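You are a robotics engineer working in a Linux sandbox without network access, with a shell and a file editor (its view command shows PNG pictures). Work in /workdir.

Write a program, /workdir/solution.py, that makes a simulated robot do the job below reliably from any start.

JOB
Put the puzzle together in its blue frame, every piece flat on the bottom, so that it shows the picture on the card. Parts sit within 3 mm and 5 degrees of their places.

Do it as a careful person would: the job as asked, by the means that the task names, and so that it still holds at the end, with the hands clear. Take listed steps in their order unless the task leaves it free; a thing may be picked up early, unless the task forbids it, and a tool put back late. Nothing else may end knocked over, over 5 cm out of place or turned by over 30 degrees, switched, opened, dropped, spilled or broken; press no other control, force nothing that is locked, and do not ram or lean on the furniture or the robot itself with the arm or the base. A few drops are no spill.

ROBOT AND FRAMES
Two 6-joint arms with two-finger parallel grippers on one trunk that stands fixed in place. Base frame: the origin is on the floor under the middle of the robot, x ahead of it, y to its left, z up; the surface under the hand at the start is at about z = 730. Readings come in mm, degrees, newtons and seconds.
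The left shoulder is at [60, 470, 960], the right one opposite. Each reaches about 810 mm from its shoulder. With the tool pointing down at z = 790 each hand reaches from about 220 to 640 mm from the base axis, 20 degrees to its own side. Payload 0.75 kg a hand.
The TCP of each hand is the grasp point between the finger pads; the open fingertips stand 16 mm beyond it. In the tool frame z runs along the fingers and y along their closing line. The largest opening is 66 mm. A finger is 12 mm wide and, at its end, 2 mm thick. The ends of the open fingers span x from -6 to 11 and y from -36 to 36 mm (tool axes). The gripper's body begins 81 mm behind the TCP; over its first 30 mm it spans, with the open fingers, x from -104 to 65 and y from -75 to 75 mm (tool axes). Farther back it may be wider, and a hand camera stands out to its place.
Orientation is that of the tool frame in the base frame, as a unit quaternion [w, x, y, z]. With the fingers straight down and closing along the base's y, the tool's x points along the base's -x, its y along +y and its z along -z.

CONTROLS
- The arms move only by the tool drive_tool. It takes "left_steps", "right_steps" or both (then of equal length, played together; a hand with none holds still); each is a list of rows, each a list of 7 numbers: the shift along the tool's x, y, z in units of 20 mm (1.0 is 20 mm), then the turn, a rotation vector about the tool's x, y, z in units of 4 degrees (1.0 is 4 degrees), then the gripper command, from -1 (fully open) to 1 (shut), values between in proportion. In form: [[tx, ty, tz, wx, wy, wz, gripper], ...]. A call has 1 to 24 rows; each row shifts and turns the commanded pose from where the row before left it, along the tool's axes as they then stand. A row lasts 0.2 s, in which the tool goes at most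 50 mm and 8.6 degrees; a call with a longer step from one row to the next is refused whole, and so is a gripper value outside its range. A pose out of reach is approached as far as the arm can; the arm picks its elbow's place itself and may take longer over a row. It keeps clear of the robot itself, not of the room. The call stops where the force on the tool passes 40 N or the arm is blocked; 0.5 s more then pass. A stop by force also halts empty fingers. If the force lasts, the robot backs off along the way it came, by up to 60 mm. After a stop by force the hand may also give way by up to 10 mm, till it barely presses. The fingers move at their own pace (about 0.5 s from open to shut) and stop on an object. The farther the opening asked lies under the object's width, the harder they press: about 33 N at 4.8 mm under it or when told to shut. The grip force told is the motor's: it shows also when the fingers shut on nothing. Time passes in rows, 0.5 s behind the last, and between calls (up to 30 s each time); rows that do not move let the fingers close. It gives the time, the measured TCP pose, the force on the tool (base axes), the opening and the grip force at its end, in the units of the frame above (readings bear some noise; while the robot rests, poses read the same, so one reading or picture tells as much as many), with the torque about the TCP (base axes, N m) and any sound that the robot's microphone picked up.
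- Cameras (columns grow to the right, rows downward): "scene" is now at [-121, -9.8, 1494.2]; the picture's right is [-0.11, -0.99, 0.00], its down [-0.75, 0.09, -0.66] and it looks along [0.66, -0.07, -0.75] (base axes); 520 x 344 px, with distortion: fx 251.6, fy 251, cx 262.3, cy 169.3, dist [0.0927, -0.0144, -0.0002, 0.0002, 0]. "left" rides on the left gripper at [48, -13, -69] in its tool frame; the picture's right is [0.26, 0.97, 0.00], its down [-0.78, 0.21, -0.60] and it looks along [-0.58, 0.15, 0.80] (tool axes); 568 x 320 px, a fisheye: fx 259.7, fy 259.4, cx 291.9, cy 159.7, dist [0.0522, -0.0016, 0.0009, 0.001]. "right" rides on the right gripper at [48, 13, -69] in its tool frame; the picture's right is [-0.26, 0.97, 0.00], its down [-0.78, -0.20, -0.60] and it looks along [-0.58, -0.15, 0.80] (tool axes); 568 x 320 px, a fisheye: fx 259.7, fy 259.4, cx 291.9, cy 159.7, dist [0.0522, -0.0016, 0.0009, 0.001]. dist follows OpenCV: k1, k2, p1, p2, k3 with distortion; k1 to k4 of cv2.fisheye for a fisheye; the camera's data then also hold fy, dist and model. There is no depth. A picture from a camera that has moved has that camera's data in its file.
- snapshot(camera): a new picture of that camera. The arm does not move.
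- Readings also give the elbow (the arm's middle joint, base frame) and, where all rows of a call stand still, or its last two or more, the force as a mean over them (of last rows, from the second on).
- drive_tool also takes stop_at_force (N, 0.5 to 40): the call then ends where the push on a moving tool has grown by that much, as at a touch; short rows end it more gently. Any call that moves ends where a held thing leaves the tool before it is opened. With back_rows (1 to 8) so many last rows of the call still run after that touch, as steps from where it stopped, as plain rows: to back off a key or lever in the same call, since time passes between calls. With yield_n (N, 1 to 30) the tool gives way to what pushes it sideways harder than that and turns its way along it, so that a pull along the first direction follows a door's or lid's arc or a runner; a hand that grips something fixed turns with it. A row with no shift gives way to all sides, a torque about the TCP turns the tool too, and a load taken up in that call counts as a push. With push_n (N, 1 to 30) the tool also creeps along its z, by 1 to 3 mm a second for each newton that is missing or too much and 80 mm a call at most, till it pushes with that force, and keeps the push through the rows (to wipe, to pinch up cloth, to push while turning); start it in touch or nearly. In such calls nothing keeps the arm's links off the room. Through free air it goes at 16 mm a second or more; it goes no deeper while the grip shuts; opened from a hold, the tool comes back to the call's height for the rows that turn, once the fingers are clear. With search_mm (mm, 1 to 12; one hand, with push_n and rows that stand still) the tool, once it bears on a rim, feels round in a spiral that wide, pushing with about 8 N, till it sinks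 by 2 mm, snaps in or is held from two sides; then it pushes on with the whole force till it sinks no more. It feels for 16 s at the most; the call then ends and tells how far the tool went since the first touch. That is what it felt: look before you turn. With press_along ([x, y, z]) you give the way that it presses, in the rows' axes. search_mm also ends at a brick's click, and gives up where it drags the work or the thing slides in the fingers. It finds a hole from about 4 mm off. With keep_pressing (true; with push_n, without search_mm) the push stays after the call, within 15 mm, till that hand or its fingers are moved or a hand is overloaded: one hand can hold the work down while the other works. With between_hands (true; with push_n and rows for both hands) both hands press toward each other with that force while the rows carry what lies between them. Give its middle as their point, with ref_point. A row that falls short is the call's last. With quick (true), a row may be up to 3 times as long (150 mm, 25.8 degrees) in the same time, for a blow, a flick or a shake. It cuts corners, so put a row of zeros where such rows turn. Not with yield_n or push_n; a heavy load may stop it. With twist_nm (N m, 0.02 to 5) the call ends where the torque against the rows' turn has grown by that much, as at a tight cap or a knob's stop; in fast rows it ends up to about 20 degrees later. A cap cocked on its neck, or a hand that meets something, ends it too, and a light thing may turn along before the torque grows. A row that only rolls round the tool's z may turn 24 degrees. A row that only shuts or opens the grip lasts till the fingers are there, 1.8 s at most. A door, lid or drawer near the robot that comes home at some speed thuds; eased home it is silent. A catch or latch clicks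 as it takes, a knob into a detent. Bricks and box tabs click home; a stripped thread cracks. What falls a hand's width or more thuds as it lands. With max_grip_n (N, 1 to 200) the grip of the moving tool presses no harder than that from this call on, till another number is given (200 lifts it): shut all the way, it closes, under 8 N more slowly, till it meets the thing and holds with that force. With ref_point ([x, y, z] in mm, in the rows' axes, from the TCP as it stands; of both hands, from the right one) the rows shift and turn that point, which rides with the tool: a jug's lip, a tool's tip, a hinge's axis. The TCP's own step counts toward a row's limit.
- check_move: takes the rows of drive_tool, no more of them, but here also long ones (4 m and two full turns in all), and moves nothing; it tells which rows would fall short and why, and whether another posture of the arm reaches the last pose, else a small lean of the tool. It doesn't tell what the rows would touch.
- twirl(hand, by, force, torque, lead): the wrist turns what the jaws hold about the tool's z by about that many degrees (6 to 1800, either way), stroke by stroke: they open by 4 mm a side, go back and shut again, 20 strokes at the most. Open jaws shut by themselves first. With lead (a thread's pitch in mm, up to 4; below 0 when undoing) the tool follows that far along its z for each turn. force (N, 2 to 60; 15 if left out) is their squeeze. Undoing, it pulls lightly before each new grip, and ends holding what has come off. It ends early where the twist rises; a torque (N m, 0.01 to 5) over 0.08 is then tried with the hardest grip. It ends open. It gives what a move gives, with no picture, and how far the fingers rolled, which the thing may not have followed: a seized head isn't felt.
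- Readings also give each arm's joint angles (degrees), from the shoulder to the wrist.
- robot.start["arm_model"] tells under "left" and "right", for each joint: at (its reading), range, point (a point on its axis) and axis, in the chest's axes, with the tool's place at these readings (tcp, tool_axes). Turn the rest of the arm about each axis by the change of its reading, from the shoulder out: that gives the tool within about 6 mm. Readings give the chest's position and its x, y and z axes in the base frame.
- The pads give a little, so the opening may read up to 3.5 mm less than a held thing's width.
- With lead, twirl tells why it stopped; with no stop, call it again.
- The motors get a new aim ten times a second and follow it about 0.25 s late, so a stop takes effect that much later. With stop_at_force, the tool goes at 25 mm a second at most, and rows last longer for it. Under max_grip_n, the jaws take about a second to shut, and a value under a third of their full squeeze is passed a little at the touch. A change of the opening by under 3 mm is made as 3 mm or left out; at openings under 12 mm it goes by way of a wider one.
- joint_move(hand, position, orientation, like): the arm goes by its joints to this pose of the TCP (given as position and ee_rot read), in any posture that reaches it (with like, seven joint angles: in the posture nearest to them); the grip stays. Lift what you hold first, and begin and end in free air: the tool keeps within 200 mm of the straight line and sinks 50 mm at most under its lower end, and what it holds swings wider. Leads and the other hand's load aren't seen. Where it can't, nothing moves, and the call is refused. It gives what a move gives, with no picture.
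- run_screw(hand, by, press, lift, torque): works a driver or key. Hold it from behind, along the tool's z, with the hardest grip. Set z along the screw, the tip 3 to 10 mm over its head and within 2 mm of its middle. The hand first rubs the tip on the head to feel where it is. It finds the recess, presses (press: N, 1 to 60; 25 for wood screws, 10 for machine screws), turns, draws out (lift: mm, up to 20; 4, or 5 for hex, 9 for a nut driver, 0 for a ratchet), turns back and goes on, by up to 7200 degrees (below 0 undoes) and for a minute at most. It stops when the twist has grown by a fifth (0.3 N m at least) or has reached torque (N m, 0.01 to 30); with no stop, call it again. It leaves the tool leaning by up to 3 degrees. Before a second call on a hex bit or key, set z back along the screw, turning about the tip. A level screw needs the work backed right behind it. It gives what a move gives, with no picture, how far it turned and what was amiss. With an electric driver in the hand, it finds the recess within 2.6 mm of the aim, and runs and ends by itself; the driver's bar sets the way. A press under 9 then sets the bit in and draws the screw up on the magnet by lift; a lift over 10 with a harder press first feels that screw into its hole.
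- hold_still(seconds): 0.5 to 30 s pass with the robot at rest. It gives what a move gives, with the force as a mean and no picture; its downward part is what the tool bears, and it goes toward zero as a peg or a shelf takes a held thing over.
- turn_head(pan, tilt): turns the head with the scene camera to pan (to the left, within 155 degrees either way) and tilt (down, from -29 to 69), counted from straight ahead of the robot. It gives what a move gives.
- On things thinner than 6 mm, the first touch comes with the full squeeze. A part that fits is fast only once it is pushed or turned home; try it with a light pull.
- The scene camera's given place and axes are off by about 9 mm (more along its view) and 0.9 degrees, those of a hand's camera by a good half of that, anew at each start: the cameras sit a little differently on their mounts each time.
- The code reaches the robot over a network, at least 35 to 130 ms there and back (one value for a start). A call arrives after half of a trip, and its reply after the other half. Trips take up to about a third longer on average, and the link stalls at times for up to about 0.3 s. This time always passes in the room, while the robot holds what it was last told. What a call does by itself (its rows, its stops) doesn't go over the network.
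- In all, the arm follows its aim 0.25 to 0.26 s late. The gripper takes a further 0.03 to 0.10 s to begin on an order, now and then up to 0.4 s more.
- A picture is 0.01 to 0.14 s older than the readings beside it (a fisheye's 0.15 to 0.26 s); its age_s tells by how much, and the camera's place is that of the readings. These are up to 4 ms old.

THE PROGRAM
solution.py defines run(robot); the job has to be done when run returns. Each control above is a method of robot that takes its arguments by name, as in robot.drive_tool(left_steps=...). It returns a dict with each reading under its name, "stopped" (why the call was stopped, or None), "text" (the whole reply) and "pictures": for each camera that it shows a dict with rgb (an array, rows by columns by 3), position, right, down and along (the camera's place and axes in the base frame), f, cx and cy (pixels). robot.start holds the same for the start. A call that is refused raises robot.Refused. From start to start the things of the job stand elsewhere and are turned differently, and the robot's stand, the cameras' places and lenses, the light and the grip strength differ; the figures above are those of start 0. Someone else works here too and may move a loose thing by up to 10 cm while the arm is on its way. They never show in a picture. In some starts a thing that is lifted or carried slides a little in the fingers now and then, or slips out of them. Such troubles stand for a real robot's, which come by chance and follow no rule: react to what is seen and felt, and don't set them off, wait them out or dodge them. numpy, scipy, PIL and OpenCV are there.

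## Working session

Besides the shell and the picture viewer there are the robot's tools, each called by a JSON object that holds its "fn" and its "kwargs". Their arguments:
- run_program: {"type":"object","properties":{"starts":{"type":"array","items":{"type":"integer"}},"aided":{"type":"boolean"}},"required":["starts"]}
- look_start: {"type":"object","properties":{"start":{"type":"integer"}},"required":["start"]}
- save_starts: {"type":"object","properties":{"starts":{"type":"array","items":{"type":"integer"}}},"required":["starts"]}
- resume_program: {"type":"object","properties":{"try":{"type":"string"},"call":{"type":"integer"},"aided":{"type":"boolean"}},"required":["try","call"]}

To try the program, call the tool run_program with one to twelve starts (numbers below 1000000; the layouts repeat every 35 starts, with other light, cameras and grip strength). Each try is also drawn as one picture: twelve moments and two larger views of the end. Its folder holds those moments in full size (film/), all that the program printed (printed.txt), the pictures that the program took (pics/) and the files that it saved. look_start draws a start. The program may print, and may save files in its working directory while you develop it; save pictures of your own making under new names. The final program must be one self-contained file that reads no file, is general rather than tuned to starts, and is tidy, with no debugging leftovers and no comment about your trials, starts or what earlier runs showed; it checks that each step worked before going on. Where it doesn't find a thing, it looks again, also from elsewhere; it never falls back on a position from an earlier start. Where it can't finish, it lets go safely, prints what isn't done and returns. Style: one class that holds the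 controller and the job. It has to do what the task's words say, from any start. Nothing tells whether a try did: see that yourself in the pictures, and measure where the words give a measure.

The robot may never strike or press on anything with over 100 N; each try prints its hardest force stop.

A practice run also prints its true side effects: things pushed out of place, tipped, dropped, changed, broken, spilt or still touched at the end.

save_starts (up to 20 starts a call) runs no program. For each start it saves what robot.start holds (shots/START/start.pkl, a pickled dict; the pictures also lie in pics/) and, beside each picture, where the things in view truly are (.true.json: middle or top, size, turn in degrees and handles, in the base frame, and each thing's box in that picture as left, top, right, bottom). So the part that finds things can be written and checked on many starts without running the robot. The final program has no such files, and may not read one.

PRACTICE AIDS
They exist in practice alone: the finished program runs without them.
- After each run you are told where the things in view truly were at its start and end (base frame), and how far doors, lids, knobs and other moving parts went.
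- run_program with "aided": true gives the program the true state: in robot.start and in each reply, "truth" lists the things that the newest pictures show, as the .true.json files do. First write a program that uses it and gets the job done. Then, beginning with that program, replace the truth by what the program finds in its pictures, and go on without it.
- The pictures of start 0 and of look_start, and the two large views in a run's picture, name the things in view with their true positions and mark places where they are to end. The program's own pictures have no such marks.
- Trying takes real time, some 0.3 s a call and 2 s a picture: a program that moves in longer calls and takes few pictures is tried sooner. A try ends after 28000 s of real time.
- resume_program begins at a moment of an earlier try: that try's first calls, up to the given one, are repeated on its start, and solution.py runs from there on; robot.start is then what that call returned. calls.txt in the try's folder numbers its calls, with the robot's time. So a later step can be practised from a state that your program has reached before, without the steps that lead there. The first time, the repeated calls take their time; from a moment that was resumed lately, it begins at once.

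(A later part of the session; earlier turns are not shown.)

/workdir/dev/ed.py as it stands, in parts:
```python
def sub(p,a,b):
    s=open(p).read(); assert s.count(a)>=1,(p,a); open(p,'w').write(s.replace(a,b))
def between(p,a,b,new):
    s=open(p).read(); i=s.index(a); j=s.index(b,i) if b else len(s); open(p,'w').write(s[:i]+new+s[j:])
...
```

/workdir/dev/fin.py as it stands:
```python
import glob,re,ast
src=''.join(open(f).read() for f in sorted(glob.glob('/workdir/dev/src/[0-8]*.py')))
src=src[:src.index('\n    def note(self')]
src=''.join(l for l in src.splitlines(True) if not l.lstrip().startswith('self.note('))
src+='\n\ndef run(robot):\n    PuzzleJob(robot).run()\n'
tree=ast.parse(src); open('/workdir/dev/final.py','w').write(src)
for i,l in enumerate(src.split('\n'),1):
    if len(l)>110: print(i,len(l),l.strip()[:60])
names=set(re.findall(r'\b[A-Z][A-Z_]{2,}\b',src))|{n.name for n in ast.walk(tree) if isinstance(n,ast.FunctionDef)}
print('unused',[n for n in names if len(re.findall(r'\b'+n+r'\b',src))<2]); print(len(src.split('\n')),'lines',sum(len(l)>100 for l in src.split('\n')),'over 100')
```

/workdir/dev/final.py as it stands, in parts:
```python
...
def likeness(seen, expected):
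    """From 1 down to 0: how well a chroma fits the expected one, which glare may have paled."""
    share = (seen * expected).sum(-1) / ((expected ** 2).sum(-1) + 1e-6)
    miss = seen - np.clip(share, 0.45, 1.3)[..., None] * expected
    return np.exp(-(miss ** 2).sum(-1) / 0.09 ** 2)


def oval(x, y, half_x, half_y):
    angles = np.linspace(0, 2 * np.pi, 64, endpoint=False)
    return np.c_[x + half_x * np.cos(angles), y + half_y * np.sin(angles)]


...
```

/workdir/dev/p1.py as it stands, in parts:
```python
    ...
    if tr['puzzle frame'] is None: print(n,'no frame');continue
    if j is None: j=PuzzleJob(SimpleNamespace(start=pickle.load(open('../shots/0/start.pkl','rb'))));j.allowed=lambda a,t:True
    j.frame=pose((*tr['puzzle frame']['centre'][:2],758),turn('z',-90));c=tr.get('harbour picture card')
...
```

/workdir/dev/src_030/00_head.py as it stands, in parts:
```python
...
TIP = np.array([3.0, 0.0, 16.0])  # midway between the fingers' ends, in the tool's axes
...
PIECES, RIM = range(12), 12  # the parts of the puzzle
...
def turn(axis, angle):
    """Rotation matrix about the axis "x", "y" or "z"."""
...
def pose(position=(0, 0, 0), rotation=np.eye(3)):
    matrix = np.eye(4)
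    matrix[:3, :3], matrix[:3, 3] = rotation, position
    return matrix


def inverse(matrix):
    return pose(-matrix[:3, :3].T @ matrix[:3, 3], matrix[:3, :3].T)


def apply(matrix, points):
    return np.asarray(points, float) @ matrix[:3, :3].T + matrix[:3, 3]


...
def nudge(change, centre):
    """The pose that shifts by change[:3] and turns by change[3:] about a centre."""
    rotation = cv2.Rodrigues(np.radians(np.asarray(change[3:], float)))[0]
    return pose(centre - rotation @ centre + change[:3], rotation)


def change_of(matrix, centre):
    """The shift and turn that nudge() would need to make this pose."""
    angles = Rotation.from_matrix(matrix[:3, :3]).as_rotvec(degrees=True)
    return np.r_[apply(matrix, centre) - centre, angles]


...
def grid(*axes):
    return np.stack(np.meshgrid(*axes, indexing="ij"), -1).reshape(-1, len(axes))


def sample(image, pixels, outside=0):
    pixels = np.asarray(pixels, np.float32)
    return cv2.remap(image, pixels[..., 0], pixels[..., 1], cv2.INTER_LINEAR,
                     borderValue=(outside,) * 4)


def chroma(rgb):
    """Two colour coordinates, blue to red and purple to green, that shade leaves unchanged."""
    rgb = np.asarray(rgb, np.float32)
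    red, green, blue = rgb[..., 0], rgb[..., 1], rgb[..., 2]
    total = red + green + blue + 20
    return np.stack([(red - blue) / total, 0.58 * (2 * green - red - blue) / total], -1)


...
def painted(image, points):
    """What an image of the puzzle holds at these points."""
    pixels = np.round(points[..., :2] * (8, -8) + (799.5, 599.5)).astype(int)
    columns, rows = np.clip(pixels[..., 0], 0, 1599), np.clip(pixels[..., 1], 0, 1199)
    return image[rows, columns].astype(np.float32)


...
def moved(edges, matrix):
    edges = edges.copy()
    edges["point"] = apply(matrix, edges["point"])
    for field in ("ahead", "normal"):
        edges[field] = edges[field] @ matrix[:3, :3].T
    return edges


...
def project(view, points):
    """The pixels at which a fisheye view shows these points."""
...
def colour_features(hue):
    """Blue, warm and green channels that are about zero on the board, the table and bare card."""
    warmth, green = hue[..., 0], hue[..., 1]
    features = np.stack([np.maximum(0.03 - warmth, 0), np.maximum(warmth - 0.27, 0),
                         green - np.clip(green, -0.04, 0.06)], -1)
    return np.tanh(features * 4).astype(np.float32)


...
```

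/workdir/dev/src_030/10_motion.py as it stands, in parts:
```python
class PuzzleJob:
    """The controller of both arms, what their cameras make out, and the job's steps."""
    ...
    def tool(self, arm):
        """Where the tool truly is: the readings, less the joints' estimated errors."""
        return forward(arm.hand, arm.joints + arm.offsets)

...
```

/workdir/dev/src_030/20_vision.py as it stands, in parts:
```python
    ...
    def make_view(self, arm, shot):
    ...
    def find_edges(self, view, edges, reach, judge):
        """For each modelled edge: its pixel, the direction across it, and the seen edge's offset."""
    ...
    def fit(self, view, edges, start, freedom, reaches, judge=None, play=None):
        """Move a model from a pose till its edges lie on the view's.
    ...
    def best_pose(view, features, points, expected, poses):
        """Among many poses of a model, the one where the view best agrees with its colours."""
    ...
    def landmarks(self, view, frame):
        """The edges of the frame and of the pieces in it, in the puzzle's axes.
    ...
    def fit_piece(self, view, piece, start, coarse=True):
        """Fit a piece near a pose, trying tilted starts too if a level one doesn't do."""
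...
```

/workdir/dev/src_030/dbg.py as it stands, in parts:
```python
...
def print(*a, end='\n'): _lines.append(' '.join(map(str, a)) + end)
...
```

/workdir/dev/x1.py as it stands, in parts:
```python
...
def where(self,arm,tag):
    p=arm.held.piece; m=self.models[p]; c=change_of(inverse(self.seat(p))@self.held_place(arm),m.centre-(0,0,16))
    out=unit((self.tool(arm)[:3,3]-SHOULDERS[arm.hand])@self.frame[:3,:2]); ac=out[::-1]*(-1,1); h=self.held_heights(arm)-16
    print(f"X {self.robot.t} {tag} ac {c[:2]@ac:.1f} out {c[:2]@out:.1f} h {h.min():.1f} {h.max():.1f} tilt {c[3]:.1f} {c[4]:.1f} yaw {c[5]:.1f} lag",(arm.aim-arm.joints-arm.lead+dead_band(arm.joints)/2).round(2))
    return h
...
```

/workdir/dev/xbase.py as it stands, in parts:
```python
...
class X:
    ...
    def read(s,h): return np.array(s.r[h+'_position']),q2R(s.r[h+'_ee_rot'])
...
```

```bash
cd /workdir/runs; ls 032_start70029; sed -n '60,66p' 032_start70029/calls.txt | cut -c1-260; ls 032_start70029/pics | tail -5; cat $(ls 032_start70029/pics/*.json | tail -1) | cut -c1-700; cat 03[012]_*/calls.txt | sed -E 's/[-0-9.]+/N/g' | cut -c1-90 | sort | uniq -c | sort -rn | head -12
```

```text
calls.txt
film
film.png
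pics
printed.txt
solution.py
60 96.6 s snapshot
61 96.7 s snapshot
62 97.9 s drive_tool
63 98.8 s drive_tool
64 100.2 s drive_tool
65 100.2 s snapshot
66 100.5 s check_move
638_right.png
640_right.json
640_right.png
642_right.json
642_right.png
{"position": [420.0, -125.7, 915.3], "right": [0.8364, 0.5413, -0.0853], "down": [0.5286, -0.7558, 0.3865], "along": [0.1447, -0.3684, -0.9183], "f": 259.7, "cx": 291.9, "cy": 159.7, "fy": 259.4, "dist": [0.0522, -0.0016, 0.0009, 0.001], "model": "fisheye", "age_s": 0.251}
  11728 N N s drive_tool
   8363 N N s snapshot
    551 N N s check_move
```

```bash
cd /workdir/dev; cat > v1.py <<'EOF'
exec(open('rep.py').read())
PuzzleJob.note=lambda *a:None
j=PuzzleJob(SimpleNamespace(start=pickle.load(open('../shots/0/start.pkl','rb'))))
def cam(m): return pose(m['position'],Rotation.from_matrix(np.array([m['right'],m['down'],m['along']]).T).as_matrix())
def aim(f):
    m=json.load(open(f)); h='left' if 'left' in f else 'right'; c=cam(m); tool=c@inverse(j.arms[h].mount)
    s=tool[:3,:3]@np.array([-np.sin(np.radians(17)),0,np.cos(np.radians(17))]); d=(760.5-c[2,3])/s[2]
    return m,h,c,d,c[:3,3]+d*s
ev={}
for d in sorted(glob.glob('../runs/03[012]_start*')):
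    fs=sorted((f for f in glob.glob(d+'/pics/*.json') if 'scene' not in f and 'true' not in f),key=lambda f:int(f.split('/')[-1].split('_')[0]))
    A=[aim(f) for f in fs]; first=next(i for i,a in enumerate(A) if i>2 and a[3]<170)
    rec=[i for i in range(first,len(A)) if A[i][3]>205 and A[i-1][3]<=205]
    ev[d]=[[fs[k][:-5]+'.png' for k in (i-3,i-2,i-1,i)] for i in rec]
    best={}
    for f,(m,h,c,dist,t) in list(zip(fs,A))[-4:]:
        if not 145<dist<175: continue
        j.arms[h].tints=[]; v=j.make_view(j.arms[h],{**m,'rgb':cv2.imread(f[:-5]+'.png')[:,:,::-1]}); v.camera=c
        j.placed={p:np.eye(4) for p in PIECES}; fits=[]
        pts=grid(np.linspace(-92,92,13),np.linspace(-68,68,10),[0]); ex=colour_features(chroma(painted(cv2.blur(j.picture,(40,40)),pts)))
        poses=np.array([pose(t+(x,y,z),turn('z',a-90)) for x in range(-30,31,6) for y in range(-84,85,6) for z in (-15,0,15) for a in (-6,-3,0,3,6)])
        st=j.best_pose(v,colour_features(v.hue),pts,ex,poses)
        al=j.fit(v,j.landmarks(v,st),st,(20,20,20,6,6,6),(16,12,8,5,3,2))
        e=j.landmarks(v,al.pose); fit=j.fit(v,e,al.pose,(.1,.1,2,1,1,.1),(5,3,2,2),play=(3,3,3))
        if fit.support<0.6: continue
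        for p in PIECES:
            pl=inverse(fit.slides[RIM])@fit.slides[p]; ch=change_of(pl,j.models[p].centre); w=np.linalg.norm(apply(fit.pose,j.models[p].centre)-t)
            if p not in best or w<best[p][0]: best[p]=(w,np.hypot(*ch[:2]),abs(ch[5]))
    print(d.split('start')[-1],f"{max(b[1] for b in best.values()):.1f}mm {max(b[2] for b in best.values()):.1f}deg" if best else 'n/a',f'searches {len(rec)}',end=' | ')
pickle.dump(ev,open('ev.pkl','wb'))
EOF
python v1.py
```

```text
20006 1.0mm 1.3deg searches 1 | 21001 n/a searches 0 | 22017 0.9mm 0.7deg searches 0 | 23033 1.2mm 0.6deg searches 0 | 24016 1.1mm 0.5deg searches 0 | 25032 1.0mm 0.9deg searches 0 | 26013 1.0mm 0.6deg searches 0 | 27029 1.1mm 0.9deg searches 0 | 28010 0.7mm 0.4deg searches 2 | 29026 1.5mm 0.8deg searches 0 | 30008 1.1mm 0.5deg searches 1 | 31009 0.8mm 0.5deg searches 3 | 40026 1.0mm 1.1deg searches 1 | 41000 1.1mm 1.2deg searches 0 | 42017 1.3mm 1.1deg searches 0 | 43033 0.8mm 0.5deg searches 0 | 44014 1.0mm 0.5deg searches 0 | 45030 1.3mm 0.5deg searches 0 | 46013 1.3mm 1.1deg searches 2 | 47029 0.8mm 0.7deg searches 0 | 48010 0.8mm 0.6deg searches 11 | 49026 1.8mm 0.8deg searches 0 | 50011 0.7mm 0.4deg searches 2 | 51027 1.1mm 0.8deg searches 0 | 60023 1.4mm 1.1deg searches 0 | 61005 1.4mm 0.6deg searches 0 | 62024 1.1mm 0.7deg searches 0 | 63005 0.9mm 0.8deg searches 0 | 64027 0.7mm 0.6deg searches 0 | 65009 1.2mm 1.5deg searches 1 | 66026 1.4mm 1.0deg searches 3 | 67012 1.3mm 0.7deg searches 0 | 68032 1.3mm 0.5deg searches 0 | 69013 1.1mm 0.8deg searches 0 | 70029 1.1mm 1.0deg searches 1 | 71010 1.4mm 0.4deg searches 0 | 
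```

```bash
cd /workdir/dev; rm -f out/m.png; python - <<'EOF'
import pickle,cv2,numpy as np
ev=pickle.load(open('ev.pkl','rb')); T=[]
for d,es in ev.items():
    for e in es:
        t=np.hstack([cv2.resize(cv2.imread(f),(200,113),interpolation=cv2.INTER_AREA) for f in e[1:]]+[np.full((113,8,3),255,np.uint8)])
        cv2.rectangle(t,(0,0),(95,14),(0,0,0),-1); cv2.putText(t,d.split('start')[-1]+' '+e[-1].split('/')[-1][:3],(2,12),0,0.45,(0,255,255),1); T.append(t)
T+=[np.zeros_like(T[0])]*(-len(T)%3)
cv2.imwrite('out/m.png',np.vstack([np.hstack(T[i:i+3]) for i in range(0,len(T),3)]))
EOF
```

```text
(no output)
```

View /workdir/dev/out/m.png

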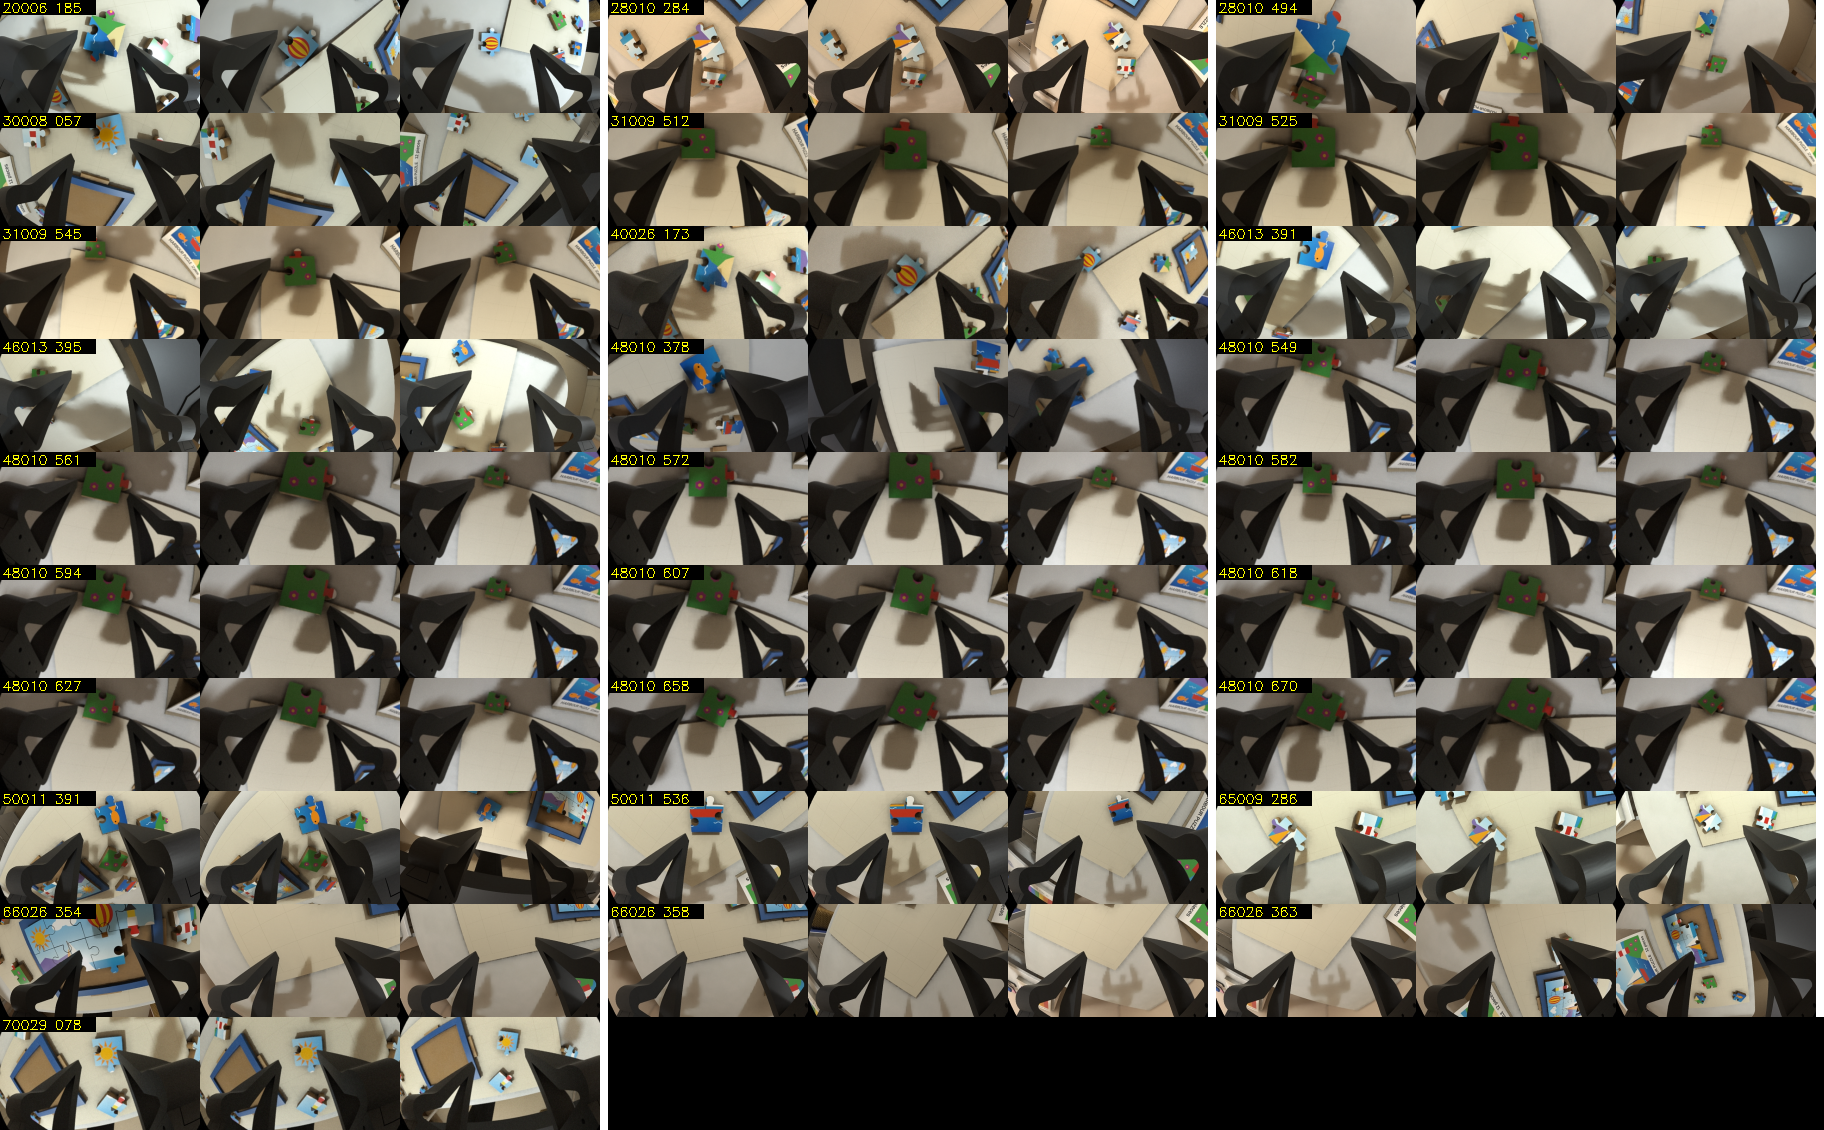

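```bash
cd /workdir/dev; mkdir -p dark; python - <<'EOF'
import pickle,shutil
ev=pickle.load(open('ev.pkl','rb'))
for d,es in ev.items():
    if d.endswith(('48010','31009')):
        for e in es[d.endswith('48010'):]:
            for f in e[1:3]:
                for x in ('.png','.json'): shutil.copy(f[:-4]+x,'dark/'+d[-5:]+'_'+f.split('/')[-1][:-4]+x)
EOF
cat > v2.py <<'EOF'
exec(open('v1.py').read().split('ev={}')[0])
import os
def tints(run):
    a=j.arms['left']; a.tints=[]
    for f in sorted(glob.glob(f'../runs/03*_start{run}/pics/*left.json'),key=lambda f:int(f.split('/')[-1].split('_')[0]))[:20]:
        j.make_view(a,{**json.load(open(f)),'rgb':cv2.imread(f[:-5]+'.png')[:,:,::-1]})
    return (a.tints*12)[:12]
T={r:tints(r) for r in ('48010','31009')}
def load(f):
    m,h,c,d,t=aim(f); a=j.arms[h]; a.tints=T[f[5:10]]; a.opening=62; v=j.make_view(a,{**m,'rgb':cv2.imread(f[:-5]+'.png')[:,:,::-1]}); v.camera=c
    return v,apply(c@inverse(a.mount),TIP)
M=j.models[3]
if not os.path.exists('dark/poses.pkl'):
    P={}
    for f in sorted(glob.glob('dark/*.json')):
        v,tip=load(f); pts=grid(np.arange(25,116,4),np.arange(-90,0,4),[0]); ins=((painted(M.mask,pts)>0)&(abs(pts[:,0])<100)&(pts[:,1]>-75))*1.0
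        poses=np.array([pose((tip[0]+x,tip[1]+y,z),turn('z',a))@pose(-M.centre) for x in range(-30,31,5) for y in range(-30,31,5) for z in (tip[2]-20,tip[2]-8,tip[2]+4) for a in range(0,360,8)])
        st=j.best_pose(v,np.tanh(v.hue[...,1]*6).astype(np.float32),pts,ins[:,None],poses)
        for _ in range(3): fit=j.fit_piece(v,3,st); st=fit.pose
        P[f]=st
    pickle.dump(P,open('dark/poses.pkl','wb'))
P=pickle.load(open('dark/poses.pkl','rb')); out=[]; S=[]
for f,st in P.items():
    v,_=load(f); fit=j.fit_piece(v,3,st,coarse=False); S.append(fit.support)
    e=moved(M.edges,fit.pose); px,ac,off,free=j.find_edges(v,e,2,j.colour_edges)
    im=cv2.resize(np.clip(v.rgb*2,0,255).astype(np.uint8)[:190,170:430,::-1],None,fx=2,fy=2)
    for p,o,fr in zip(px,off,free):
        if fr: cv2.circle(im,tuple(((p-(170,0))*2).round().astype(int).tolist()),2,(0,0,255) if np.isnan(o) else (0,255,0) if abs(o)<.7 else (0,255,255),-1)
    out.append(im)
print(np.array(S)); k=np.argsort(S); cv2.imwrite('out/m.png',np.hstack([out[i] for i in (k[0],k[4],k[8])]))
v,_=load(list(P)[k[4]]); q=project(v,apply(P[list(P)[k[4]]],[(68,-62,0),(92,-35,0),(83.4,-42,0),(80,-42,0)])); c=sample(v.rgb,q[None])[0]; print(c,chroma(c),chroma([(82,172,72),(212,62,160),(255,218,60)]))
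EOF
rm -f out/m.png; python v2.py
```

```text
[0.28 0.16 0.33 0.22 0.09 0.37 0.38 0.33 0.31 0.43 0.38 0.48 0.24 0.28 0.26 0.3  0.54 0.35 0.26 0.33 0.37 0.29 0.24 0.25 0.3  0.5 ]
[[80.39 28.95 39.8 ]
 [33.54 56.41 22.05]
 [63.62 36.39 37.64]
 [68.24 23.65 39.41]] [[ 0.24 -0.21]
 [ 0.09  0.25]
 [ 0.16 -0.1 ]
 [ 0.19 -0.23]] [[ 0.03  0.32]
 [ 0.11 -0.32]
 [ 0.35  0.13]]
```

View /workdir/dev/out/m.png

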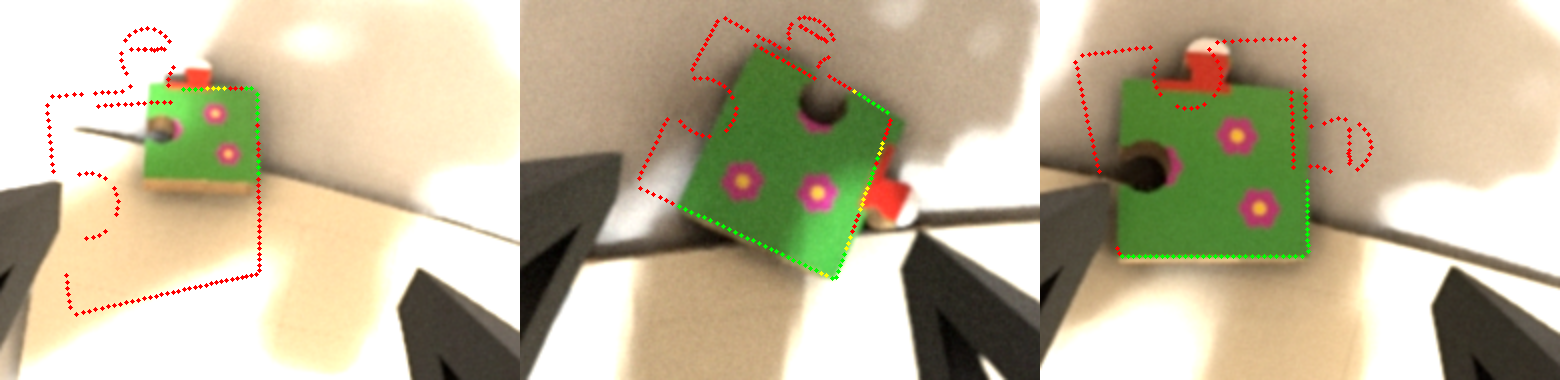

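```bash
cd /workdir/dev; rm dark/poses.pkl; python - <<'EOF'
s=open('v2.py').read()
a=s.index("        poses=np.array([pose((tip"); b=s.index("    pickle.dump(P")
s=s[:a]+'''        ex=np.tanh(chroma(painted(j.picture,pts))[:,1]*6)*ins; c=[]
        for z in range(-60,11,7):
            poses=np.array([pose((tip[0]+x,tip[1]+y,tip[2]+z),turn('z',a))@pose(-M.centre) for x in range(-20,41,5) for y in range(-35,26,5) for a in (range(-100,-50,8) if '31009' in f else range(140,205,8))])
            st=j.best_pose(v,np.tanh(v.hue[...,1]*6).astype(np.float32),pts,ex[:,None],poses)
            for _ in range(2): fit=j.fit_piece(v,3,st); st=fit.pose
            c.append(fit)
        P[f]=max(c,key=lambda x:x.support).pose
'''+s[b:]
open('v2.py','w').write(s)
EOF
rm -f out/m.png; python v2.py
```

```text
[0.49 0.38 0.53 0.44 0.29 0.65 0.65 0.49 0.52 0.43 0.52 0.48 0.67 0.49 0.51 0.45 0.53 0.46 0.59 0.48 0.55 0.51 0.7  0.45 0.48 0.5 ]
[[ 38.17  61.89  25.61]
 [ 35.21  58.3   23.97]
 [ 81.98  27.88  47.  ]
 [105.52  81.51  21.5 ]] [[ 0.09  0.24]
 [ 0.08  0.24]
 [ 0.2  -0.24]
 [ 0.37  0.09]] [[ 0.03  0.32]
 [ 0.11 -0.32]
 [ 0.35  0.13]]
```

View /workdir/dev/out/m.png

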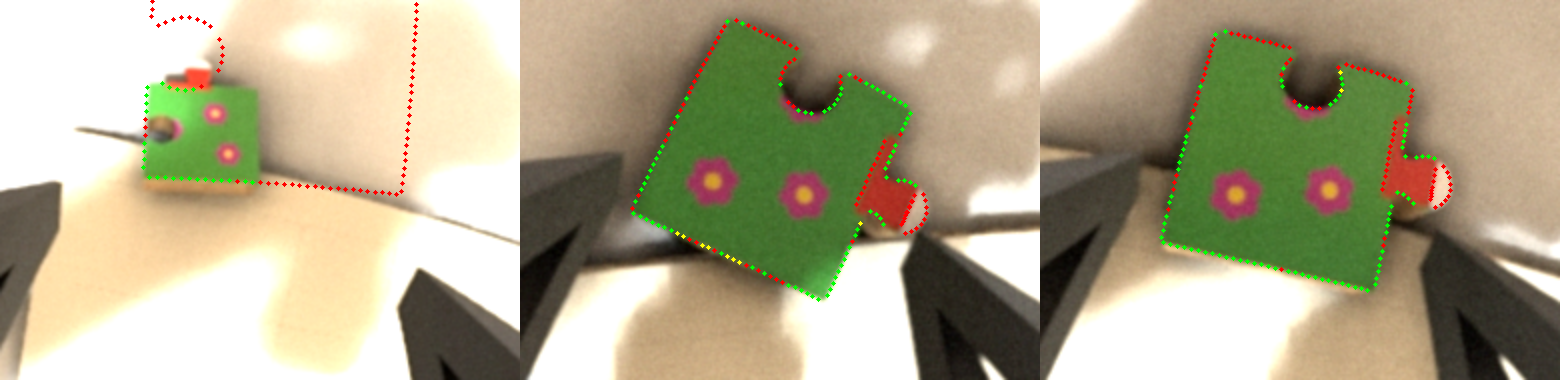

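```bash
cd /workdir/dev; cat > v3.py <<'EOF'
exec(open('v2.py').read().split("if not os.path")[0])
P=pickle.load(open('dark/poses.pkl','rb')); V={f:load(f)[0] for f in P}; del P[list(P)[4]]
def make(gain,warm):
    def lk(seen,expected,w):
        share=(seen*expected).sum(-1)/((expected**2).sum(-1)+1e-6); miss=seen-np.clip(share,.45,1.3)[...,None]*expected
        miss[...,0]-=np.clip(miss[...,0],0,w); return np.exp(-(miss**2).sum(-1)/.09**2)
    def ce(profile,slope,edges):
        hue=chroma(profile); inside,outside=np.roll(hue,4,1),np.roll(hue,-4,1); inner,outer=edges["inner"][:,None],edges["outer"][:,None]
        shade=np.clip((120-np.roll(profile.max(2),4,1))/50,0,1)
        differs=1-np.exp(-((inside-outside)**2).sum(-1)/.08**2)
        strength=(np.linalg.norm(slope,axis=2)+abs(slope[...,0]-slope[...,2]))*(1+gain*shade.mean(1,keepdims=True))
        fits=np.where(np.isnan(outer[...,0]),differs,lk(outside,np.nan_to_num(outer),warm*shade))
        return strength,lk(inside,inner,warm*shade)*fits
    return ce
for g,w in ((0,0),(1,0),(0,.07),(1,.07),(1.5,.09)):
    j.colour_edges=make(g,w); rng=np.random.default_rng(0)
    S=np.array([j.fit_piece(V[f],3,st@nudge(rng.normal(size=6)*(1,1,1,1,1,1),M.centre),coarse=False).support for f,st in P.items()])
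    W=np.array([j.fit_piece(V[f],p,st@pose(M.centre+(*rng.normal(size=2)*15,0),turn('z',rng.uniform(0,360)))@pose(-j.models[p].centre),coarse=False).support for f,st in P.items() for p in PIECES])
    print(g,w,'right',np.percentile(S,(0,10,50)),'wrong',np.percentile(W,(50,99,100)))
EOF
python v3.py
```

```text
0 0 right [0.37 0.44 0.5 ] wrong [0.   0.12 0.31]
1 0 right [0.6  0.64 0.72] wrong [0.   0.16 0.33]
0 0.07 right [0.73 0.78 0.84] wrong [0.   0.17 0.38]
1 0.07 right [0.73 0.79 0.84] wrong [0.01 0.12 0.34]
1.5 0.09 right [0.73 0.79 0.85] wrong [0.01 0.12 0.33]
```

```bash
cd /workdir/dev; ls; cmp final.py ../solution.py; cmp final.py final_030.py; wc final.py; grep -n "def likeness" -A22 src/00_head.py; grep -n "def colour_edges" -A50 src/20_vision.py; cat v3.py
```

```text
a1.py
a2.py
a3.py
a4.py
a5.py
b1.py
b2.py
b3.py
c1.py
c2.py
cut0.py
d1.py
d2.py
d3.py
d4.py
dark
e0.py
e1.py
e2.py
e3.py
e4.py
e5.py
ed.py
ev.pkl
f1.py
f2.py
f3.py
f4.py
f5.py
fin.py
final.py
final_024.py
final_030.py
fr0.py
g1.py
g2.py
g3.py
g4.py
g5.py
h1.py
h2.py
h3.py
id.pkl
k1.py
lay.py
mk.sh
mk2.py
mkres.py
mont.py
out
p1.py
p2.py
p3.py
plot.py
r1.py
rep.py
s1.py
s2.py
s3.py
sheet.py
sm.py
src
src_019
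src_021
src_024
src_028
src_030
st1.npy
st1.py
st2.py
st3.py
st4.py
st5.py
t1.py
tex.pkl
v1.py
v2.py
v3.py
vis0.py
x1.py
x2.py
x3.py
x4.py
x5.py
xbase.py
 1855 11659 98882 final.py
113:def likeness(seen, expected):
114-    """From 1 down to 0: how well a chroma fits the expected one, which glare may have paled."""
115-    share = (seen * expected).sum(-1) / ((expected ** 2).sum(-1) + 1e-6)
116-    miss = seen - np.clip(share, 0.45, 1.3)[..., None] * expected
117-    return np.exp(-(miss ** 2).sum(-1) / 0.09 ** 2)
118-
119-
120-def oval(x, y, half_x, half_y):
121-    angles = np.linspace(0, 2 * np.pi, 64, endpoint=False)
122-    return np.c_[x + half_x * np.cos(angles), y + half_y * np.sin(angles)]
123-
124-
125-def spiral(middle, radius):
126-    """A track of one and a half widening turns that ends in its middle."""
127-    angles, radii = np.arange(13) * np.pi / 4, np.r_[np.linspace(radius - 0.5, radius + 0.5, 12), 0]
128-    return middle + radii[:, None] * np.c_[np.cos(angles), np.sin(angles)]
129-
130-
131-def box(left, bottom, right, top):
132-    return np.array([(left, bottom), (right, bottom), (right, top), (left, top)], float)
133-
134-
135-def harbour_shapes():
41:    def colour_edges(profile, slope, edges):
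42-        """How well each step along the search lines passes from the inner to the outer colour."""
43-        hue = chroma(profile)
44-        inside, outside = np.roll(hue, 4, 1), np.roll(hue, -4, 1)
45-        inner, outer = edges["inner"][:, None], edges["outer"][:, None]
46-        differs = 1 - np.exp(-((inside - outside) ** 2).sum(-1) / 0.08 ** 2)
47-        strength = np.linalg.norm(slope, axis=2) + abs(slope[..., 0] - slope[..., 2])
48-        fits = np.where(np.isnan(outer[..., 0]), differs, likeness(outside, np.nan_to_num(outer)))
49-        seams, light = edges["seam"], profile[edges["seam"]].mean(2)
50-        strength[seams] = 5 * gaussian_filter1d(light, 2.0, axis=1, order=2)
51-        fits[seams] = light < 0.94 * np.minimum(np.roll(light, 5, 1), np.roll(light, -5, 1))
52-        return strength, likeness(inside, inner) * fits
53-
54-    @staticmethod
55-    def dark_edges(profile, slope, edges):
56-        """How well each step along the search lines passes from a dark finger to the light."""
57-        return np.maximum(slope.mean(2), 0), np.roll(profile.max(2), 5, 1) < 100
58-
59-    def find_edges(self, view, edges, reach, judge):
60-        """For each modelled edge: its pixel, the direction across it, and the seen edge's offset."""
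61-        pixels = project(view, edges["point"])
62-        across = unit(project(view, edges["point"] + 0.1 * edges["ahead"]) - pixels)[:, ::-1] * (1, -1)
63-        outward = project(view, edges["point"] + 0.1 * edges["normal"]) - pixels
64-        across *= np.sign((across * outward).sum(1, keepdims=True))
65-        steps = np.arange(-reach - 4, reach + 4.1, 0.5)
66-        lines = pixels[:, None] + steps[:, None] * across[:, None]
67-        profile = sample(view.rgb, lines)
68-        strength, fits = judge(profile, 2 * gaussian_filter1d(profile, 1.4, axis=1, order=1), edges)
69-        free = sample(view.free, lines) > 0
70-        peak = (strength >= np.roll(strength, 1, 1)) & (strength >= np.roll(strength, -1, 1))
71-        score = np.minimum(strength, 60) * fits * peak * np.roll(free, 3, 1) * np.roll(free, -3, 1)
72-        score *= (abs(steps) <= reach) * np.exp(-0.5 * (steps / reach) ** 2)
73-        row, best = np.arange(len(edges)), np.clip(score.argmax(1), 1, len(steps) - 2)
74-        before, top, after = (strength[row, best + shift] for shift in (-1, 0, 1))
75-        offsets = steps[best] + 0.25 * (before - after) / np.minimum(before - 2 * top + after, -1e-6)
76-        found = (score[row, best] > 4) & (fits[row, best] > 0.25)
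77-        return pixels, across, np.where(found, offsets, np.nan), free[:, len(steps) // 2]
78-
79-    def fit(self, view, edges, start, freedom, reaches, judge=None, play=None):
80-        """Move a model from a pose till its edges lie on the view's.
81-
82-        freedom: how far it may plausibly shift and turn, in its own axes. reaches: the search
83-        widths in pixels, from coarse to fine. play: how far each of its parts may slide and turn
84-        by itself. The result has the pose, the slides, the number and the share of visible edge
85-        samples that fit, and how uncertain the pose remains.
86-        """
87-        def points_at(values):
88-            slides = values[6:].reshape(-1, 3)[parts] if play else np.zeros((1, 3))
89-            return apply(start @ nudge(values[:6], centre),
90-                         edges["point"] + slides * (1, 1, 0) + slides[:, 2:] * levers)
91-
exec(open('v2.py').read().split("if not os.path")[0])
P=pickle.load(open('dark/poses.pkl','rb')); V={f:load(f)[0] for f in P}; del P[list(P)[4]]
def make(gain,warm):
    def lk(seen,expected,w):
        share=(seen*expected).sum(-1)/((expected**2).sum(-1)+1e-6); miss=seen-np.clip(share,.45,1.3)[...,None]*expected
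        miss[...,0]-=np.clip(miss[...,0],0,w); return np.exp(-(miss**2).sum(-1)/.09**2)
    def ce(profile,slope,edges):
        hue=chroma(profile); inside,outside=np.roll(hue,4,1),np.roll(hue,-4,1); inner,outer=edges["inner"][:,None],edges["outer"][:,None]
        shade=np.clip((120-np.roll(profile.max(2),4,1))/50,0,1)
        differs=1-np.exp(-((inside-outside)**2).sum(-1)/.08**2)
        strength=(np.linalg.norm(slope,axis=2)+abs(slope[...,0]-slope[...,2]))*(1+gain*shade.mean(1,keepdims=True))
        fits=np.where(np.isnan(outer[...,0]),differs,lk(outside,np.nan_to_num(outer),warm*shade))
        return strength,lk(inside,inner,warm*shade)*fits
    return ce
for g,w in ((0,0),(1,0),(0,.07),(1,.07),(1.5,.09)):
    j.colour_edges=make(g,w); rng=np.random.default_rng(0)
    S=np.array([j.fit_piece(V[f],3,st@nudge(rng.normal(size=6)*(1,1,1,1,1,1),M.centre),coarse=False).support for f,st in P.items()])
    W=np.array([j.fit_piece(V[f],p,st@pose(M.centre+(*rng.normal(size=2)*15,0),turn('z',rng.uniform(0,360)))@pose(-j.models[p].centre),coarse=False).support for f,st in P.items() for p in PIECES])
    print(g,w,'right',np.percentile(S,(0,10,50)),'wrong',np.percentile(W,(50,99,100)))
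```

```bash
cd /workdir/dev; grep -n "likeness(" src/*.py; cat ed.py; grep -n "def chroma" -A8 src/00_head.py; cat v1.py
```

```text
src/00_head.py:113:def likeness(seen, expected):
src/20_vision.py:48:        fits = np.where(np.isnan(outer[..., 0]), differs, likeness(outside, np.nan_to_num(outer)))
src/20_vision.py:52:        return strength, likeness(inside, inner) * fits
def sub(p,a,b):
    s=open(p).read(); assert s.count(a)>=1,(p,a); open(p,'w').write(s.replace(a,b))
def between(p,a,b,new):
    s=open(p).read(); i=s.index(a); j=s.index(b,i) if b else len(s); open(p,'w').write(s[:i]+new+s[j:])
H,M,V,S,P,D,J=['/workdir/dev/src/'+f for f in ('00_head.py','10_motion.py','20_vision.py','30_survey.py','40_plan.py','50_hands.py','60_job.py')]
105:def chroma(rgb):
106-    """Two colour coordinates, blue to red and purple to green, that shade leaves unchanged."""
107-    rgb = np.asarray(rgb, np.float32)
108-    red, green, blue = rgb[..., 0], rgb[..., 1], rgb[..., 2]
109-    total = red + green + blue + 20
110-    return np.stack([(red - blue) / total, 0.58 * (2 * green - red - blue) / total], -1)
111-
112-
113-def likeness(seen, expected):
exec(open('rep.py').read())
PuzzleJob.note=lambda *a:None
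j=PuzzleJob(SimpleNamespace(start=pickle.load(open('../shots/0/start.pkl','rb'))))
def cam(m): return pose(m['position'],Rotation.from_matrix(np.array([m['right'],m['down'],m['along']]).T).as_matrix())
def aim(f):
    m=json.load(open(f)); h='left' if 'left' in f else 'right'; c=cam(m); tool=c@inverse(j.arms[h].mount)
    s=tool[:3,:3]@np.array([-np.sin(np.radians(17)),0,np.cos(np.radians(17))]); d=(760.5-c[2,3])/s[2]
    return m,h,c,d,c[:3,3]+d*s
ev={}
for d in sorted(glob.glob('../runs/03[012]_start*')):
    fs=sorted((f for f in glob.glob(d+'/pics/*.json') if 'scene' not in f and 'true' not in f),key=lambda f:int(f.split('/')[-1].split('_')[0]))
    A=[aim(f) for f in fs]; first=next(i for i,a in enumerate(A) if i>2 and a[3]<170)
    rec=[i for i in range(first,len(A)) if A[i][3]>205 and A[i-1][3]<=205]
    ev[d]=[[fs[k][:-5]+'.png' for k in (i-3,i-2,i-1,i)] for i in rec]
    best={}
    for f,(m,h,c,dist,t) in list(zip(fs,A))[-4:]:
        if not 145<dist<175: continue
        j.arms[h].tints=[]; v=j.make_view(j.arms[h],{**m,'rgb':cv2.imread(f[:-5]+'.png')[:,:,::-1]}); v.camera=c
        j.placed={p:np.eye(4) for p in PIECES}; fits=[]
        pts=grid(np.linspace(-92,92,13),np.linspace(-68,68,10),[0]); ex=colour_features(chroma(painted(cv2.blur(j.picture,(40,40)),pts)))
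        poses=np.array([pose(t+(x,y,z),turn('z',a-90)) for x in range(-30,31,6) for y in range(-84,85,6) for z in (-15,0,15) for a in (-6,-3,0,3,6)])
        st=j.best_pose(v,colour_features(v.hue),pts,ex,poses)
        al=j.fit(v,j.landmarks(v,st),st,(20,20,20,6,6,6),(16,12,8,5,3,2))
        e=j.landmarks(v,al.pose); fit=j.fit(v,e,al.pose,(.1,.1,2,1,1,.1),(5,3,2,2),play=(3,3,3))
        if fit.support<0.6: continue
        for p in PIECES:
            pl=inverse(fit.slides[RIM])@fit.slides[p]; ch=change_of(pl,j.models[p].centre); w=np.linalg.norm(apply(fit.pose,j.models[p].centre)-t)
            if p not in best or w<best[p][0]: best[p]=(w,np.hypot(*ch[:2]),abs(ch[5]))
    print(d.split('start')[-1],f"{max(b[1] for b in best.values()):.1f}mm {max(b[2] for b in best.values()):.1f}deg" if best else 'n/a',f'searches {len(rec)}',end=' | ')
pickle.dump(ev,open('ev.pkl','wb'))
```

```bash
cd /workdir/dev; cat > /tmp/e.py <<'EOF'
from ed import *
between(H,'def likeness(seen, expected):','def oval(','''def likeness(seen, expected, shade):
    """From 1 down to 0: how well a chroma fits the expected one.

    Glare may have paled it, and deep shade (from 0 to 1) may have made it warmer.
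    """
    share = (seen * expected).sum(-1) / ((expected ** 2).sum(-1) + 1e-6)
    miss = seen - np.clip(share, 0.45, 1.3)[..., None] * expected
    miss[..., 0] -= np.clip(miss[..., 0], 0, 0.07 * shade)
    return np.exp(-(miss ** 2).sum(-1) / 0.09 ** 2)


''')
sub(H,'that shade leaves unchanged.','that shade hardly changes.')
sub(V,'''        fits = np.where(np.isnan(outer[..., 0]), differs, likeness(outside, np.nan_to_num(outer)))
''','''        shade = np.clip((120 - np.roll(profile.max(2), 4, 1)) / 50, 0, 1)
        fits = np.where(np.isnan(outer[..., 0]), differs, likeness(outside, np.nan_to_num(outer), shade))
''')
sub(V,'likeness(inside, inner) * fits','likeness(inside, inner, shade) * fits')
EOF
python < /tmp/e.py && python fin.py && diff final.py final_030.py; awk '{ if (length($0)>m) m=length($0) } END {print m}' final.py final_030.py; cp final.py ../solution.py; python -c "import ast;ast.parse(open('../solution.py').read())"; python -c "
for l,b in zip((25,34,21,25,34,0,1,2,3,4,5,6),range(80000,92000,1000)):
    print(b+(l-b)%35,end=', ')
print()
for l,b in zip(range(7,19),range(100000,112000,1000)):
    print(b+(l-b)%35,end=', ')
print()
for l,b in zip((19,20,22,23,24,26,27,28,29,30,31,32),range(120000,132000,1000)):
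    print(b+(l-b)%35,end=', ')
"
```

```text
unused ['BORDER_CONSTANT', '__init__', 'INTER_LINEAR']
1861 lines 103 over 100
106c106
<     """Two colour coordinates, blue to red and purple to green, that shade hardly changes."""
---
>     """Two colour coordinates, blue to red and purple to green, that shade leaves unchanged."""
113,117c113,114
< def likeness(seen, expected, shade):
<     """From 1 down to 0: how well a chroma fits the expected one.
< 
<     Glare may have paled it, and deep shade (from 0 to 1) may have made it warmer.
<     """
---
> def likeness(seen, expected):
>     """From 1 down to 0: how well a chroma fits the expected one, which glare may have paled."""
120d116
<     miss[..., 0] -= np.clip(miss[..., 0], 0, 0.07 * shade)
658,659c654
<         shade = np.clip((120 - np.roll(profile.max(2), 4, 1)) / 50, 0, 1)
<         fits = np.where(np.isnan(outer[..., 0]), differs, likeness(outside, np.nan_to_num(outer), shade))
---
>         fits = np.where(np.isnan(outer[..., 0]), differs, likeness(outside, np.nan_to_num(outer)))
663c658
<         return strength, likeness(inside, inner, shade) * fits
---
>         return strength, likeness(inside, inner) * fits
110
80000, 81024, 82026, 83010, 84034, 85015, 86031, 87012, 88028, 89009, 90025, 91006, 
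100002, 101018, 102034, 103015, 104031, 105012, 106028, 107009, 108025, 109006, 110022, 111003, 
120034, 121015, 122032, 123013, 124029, 125011, 126027, 127008, 128024, 129005, 130021, 131002, 
```

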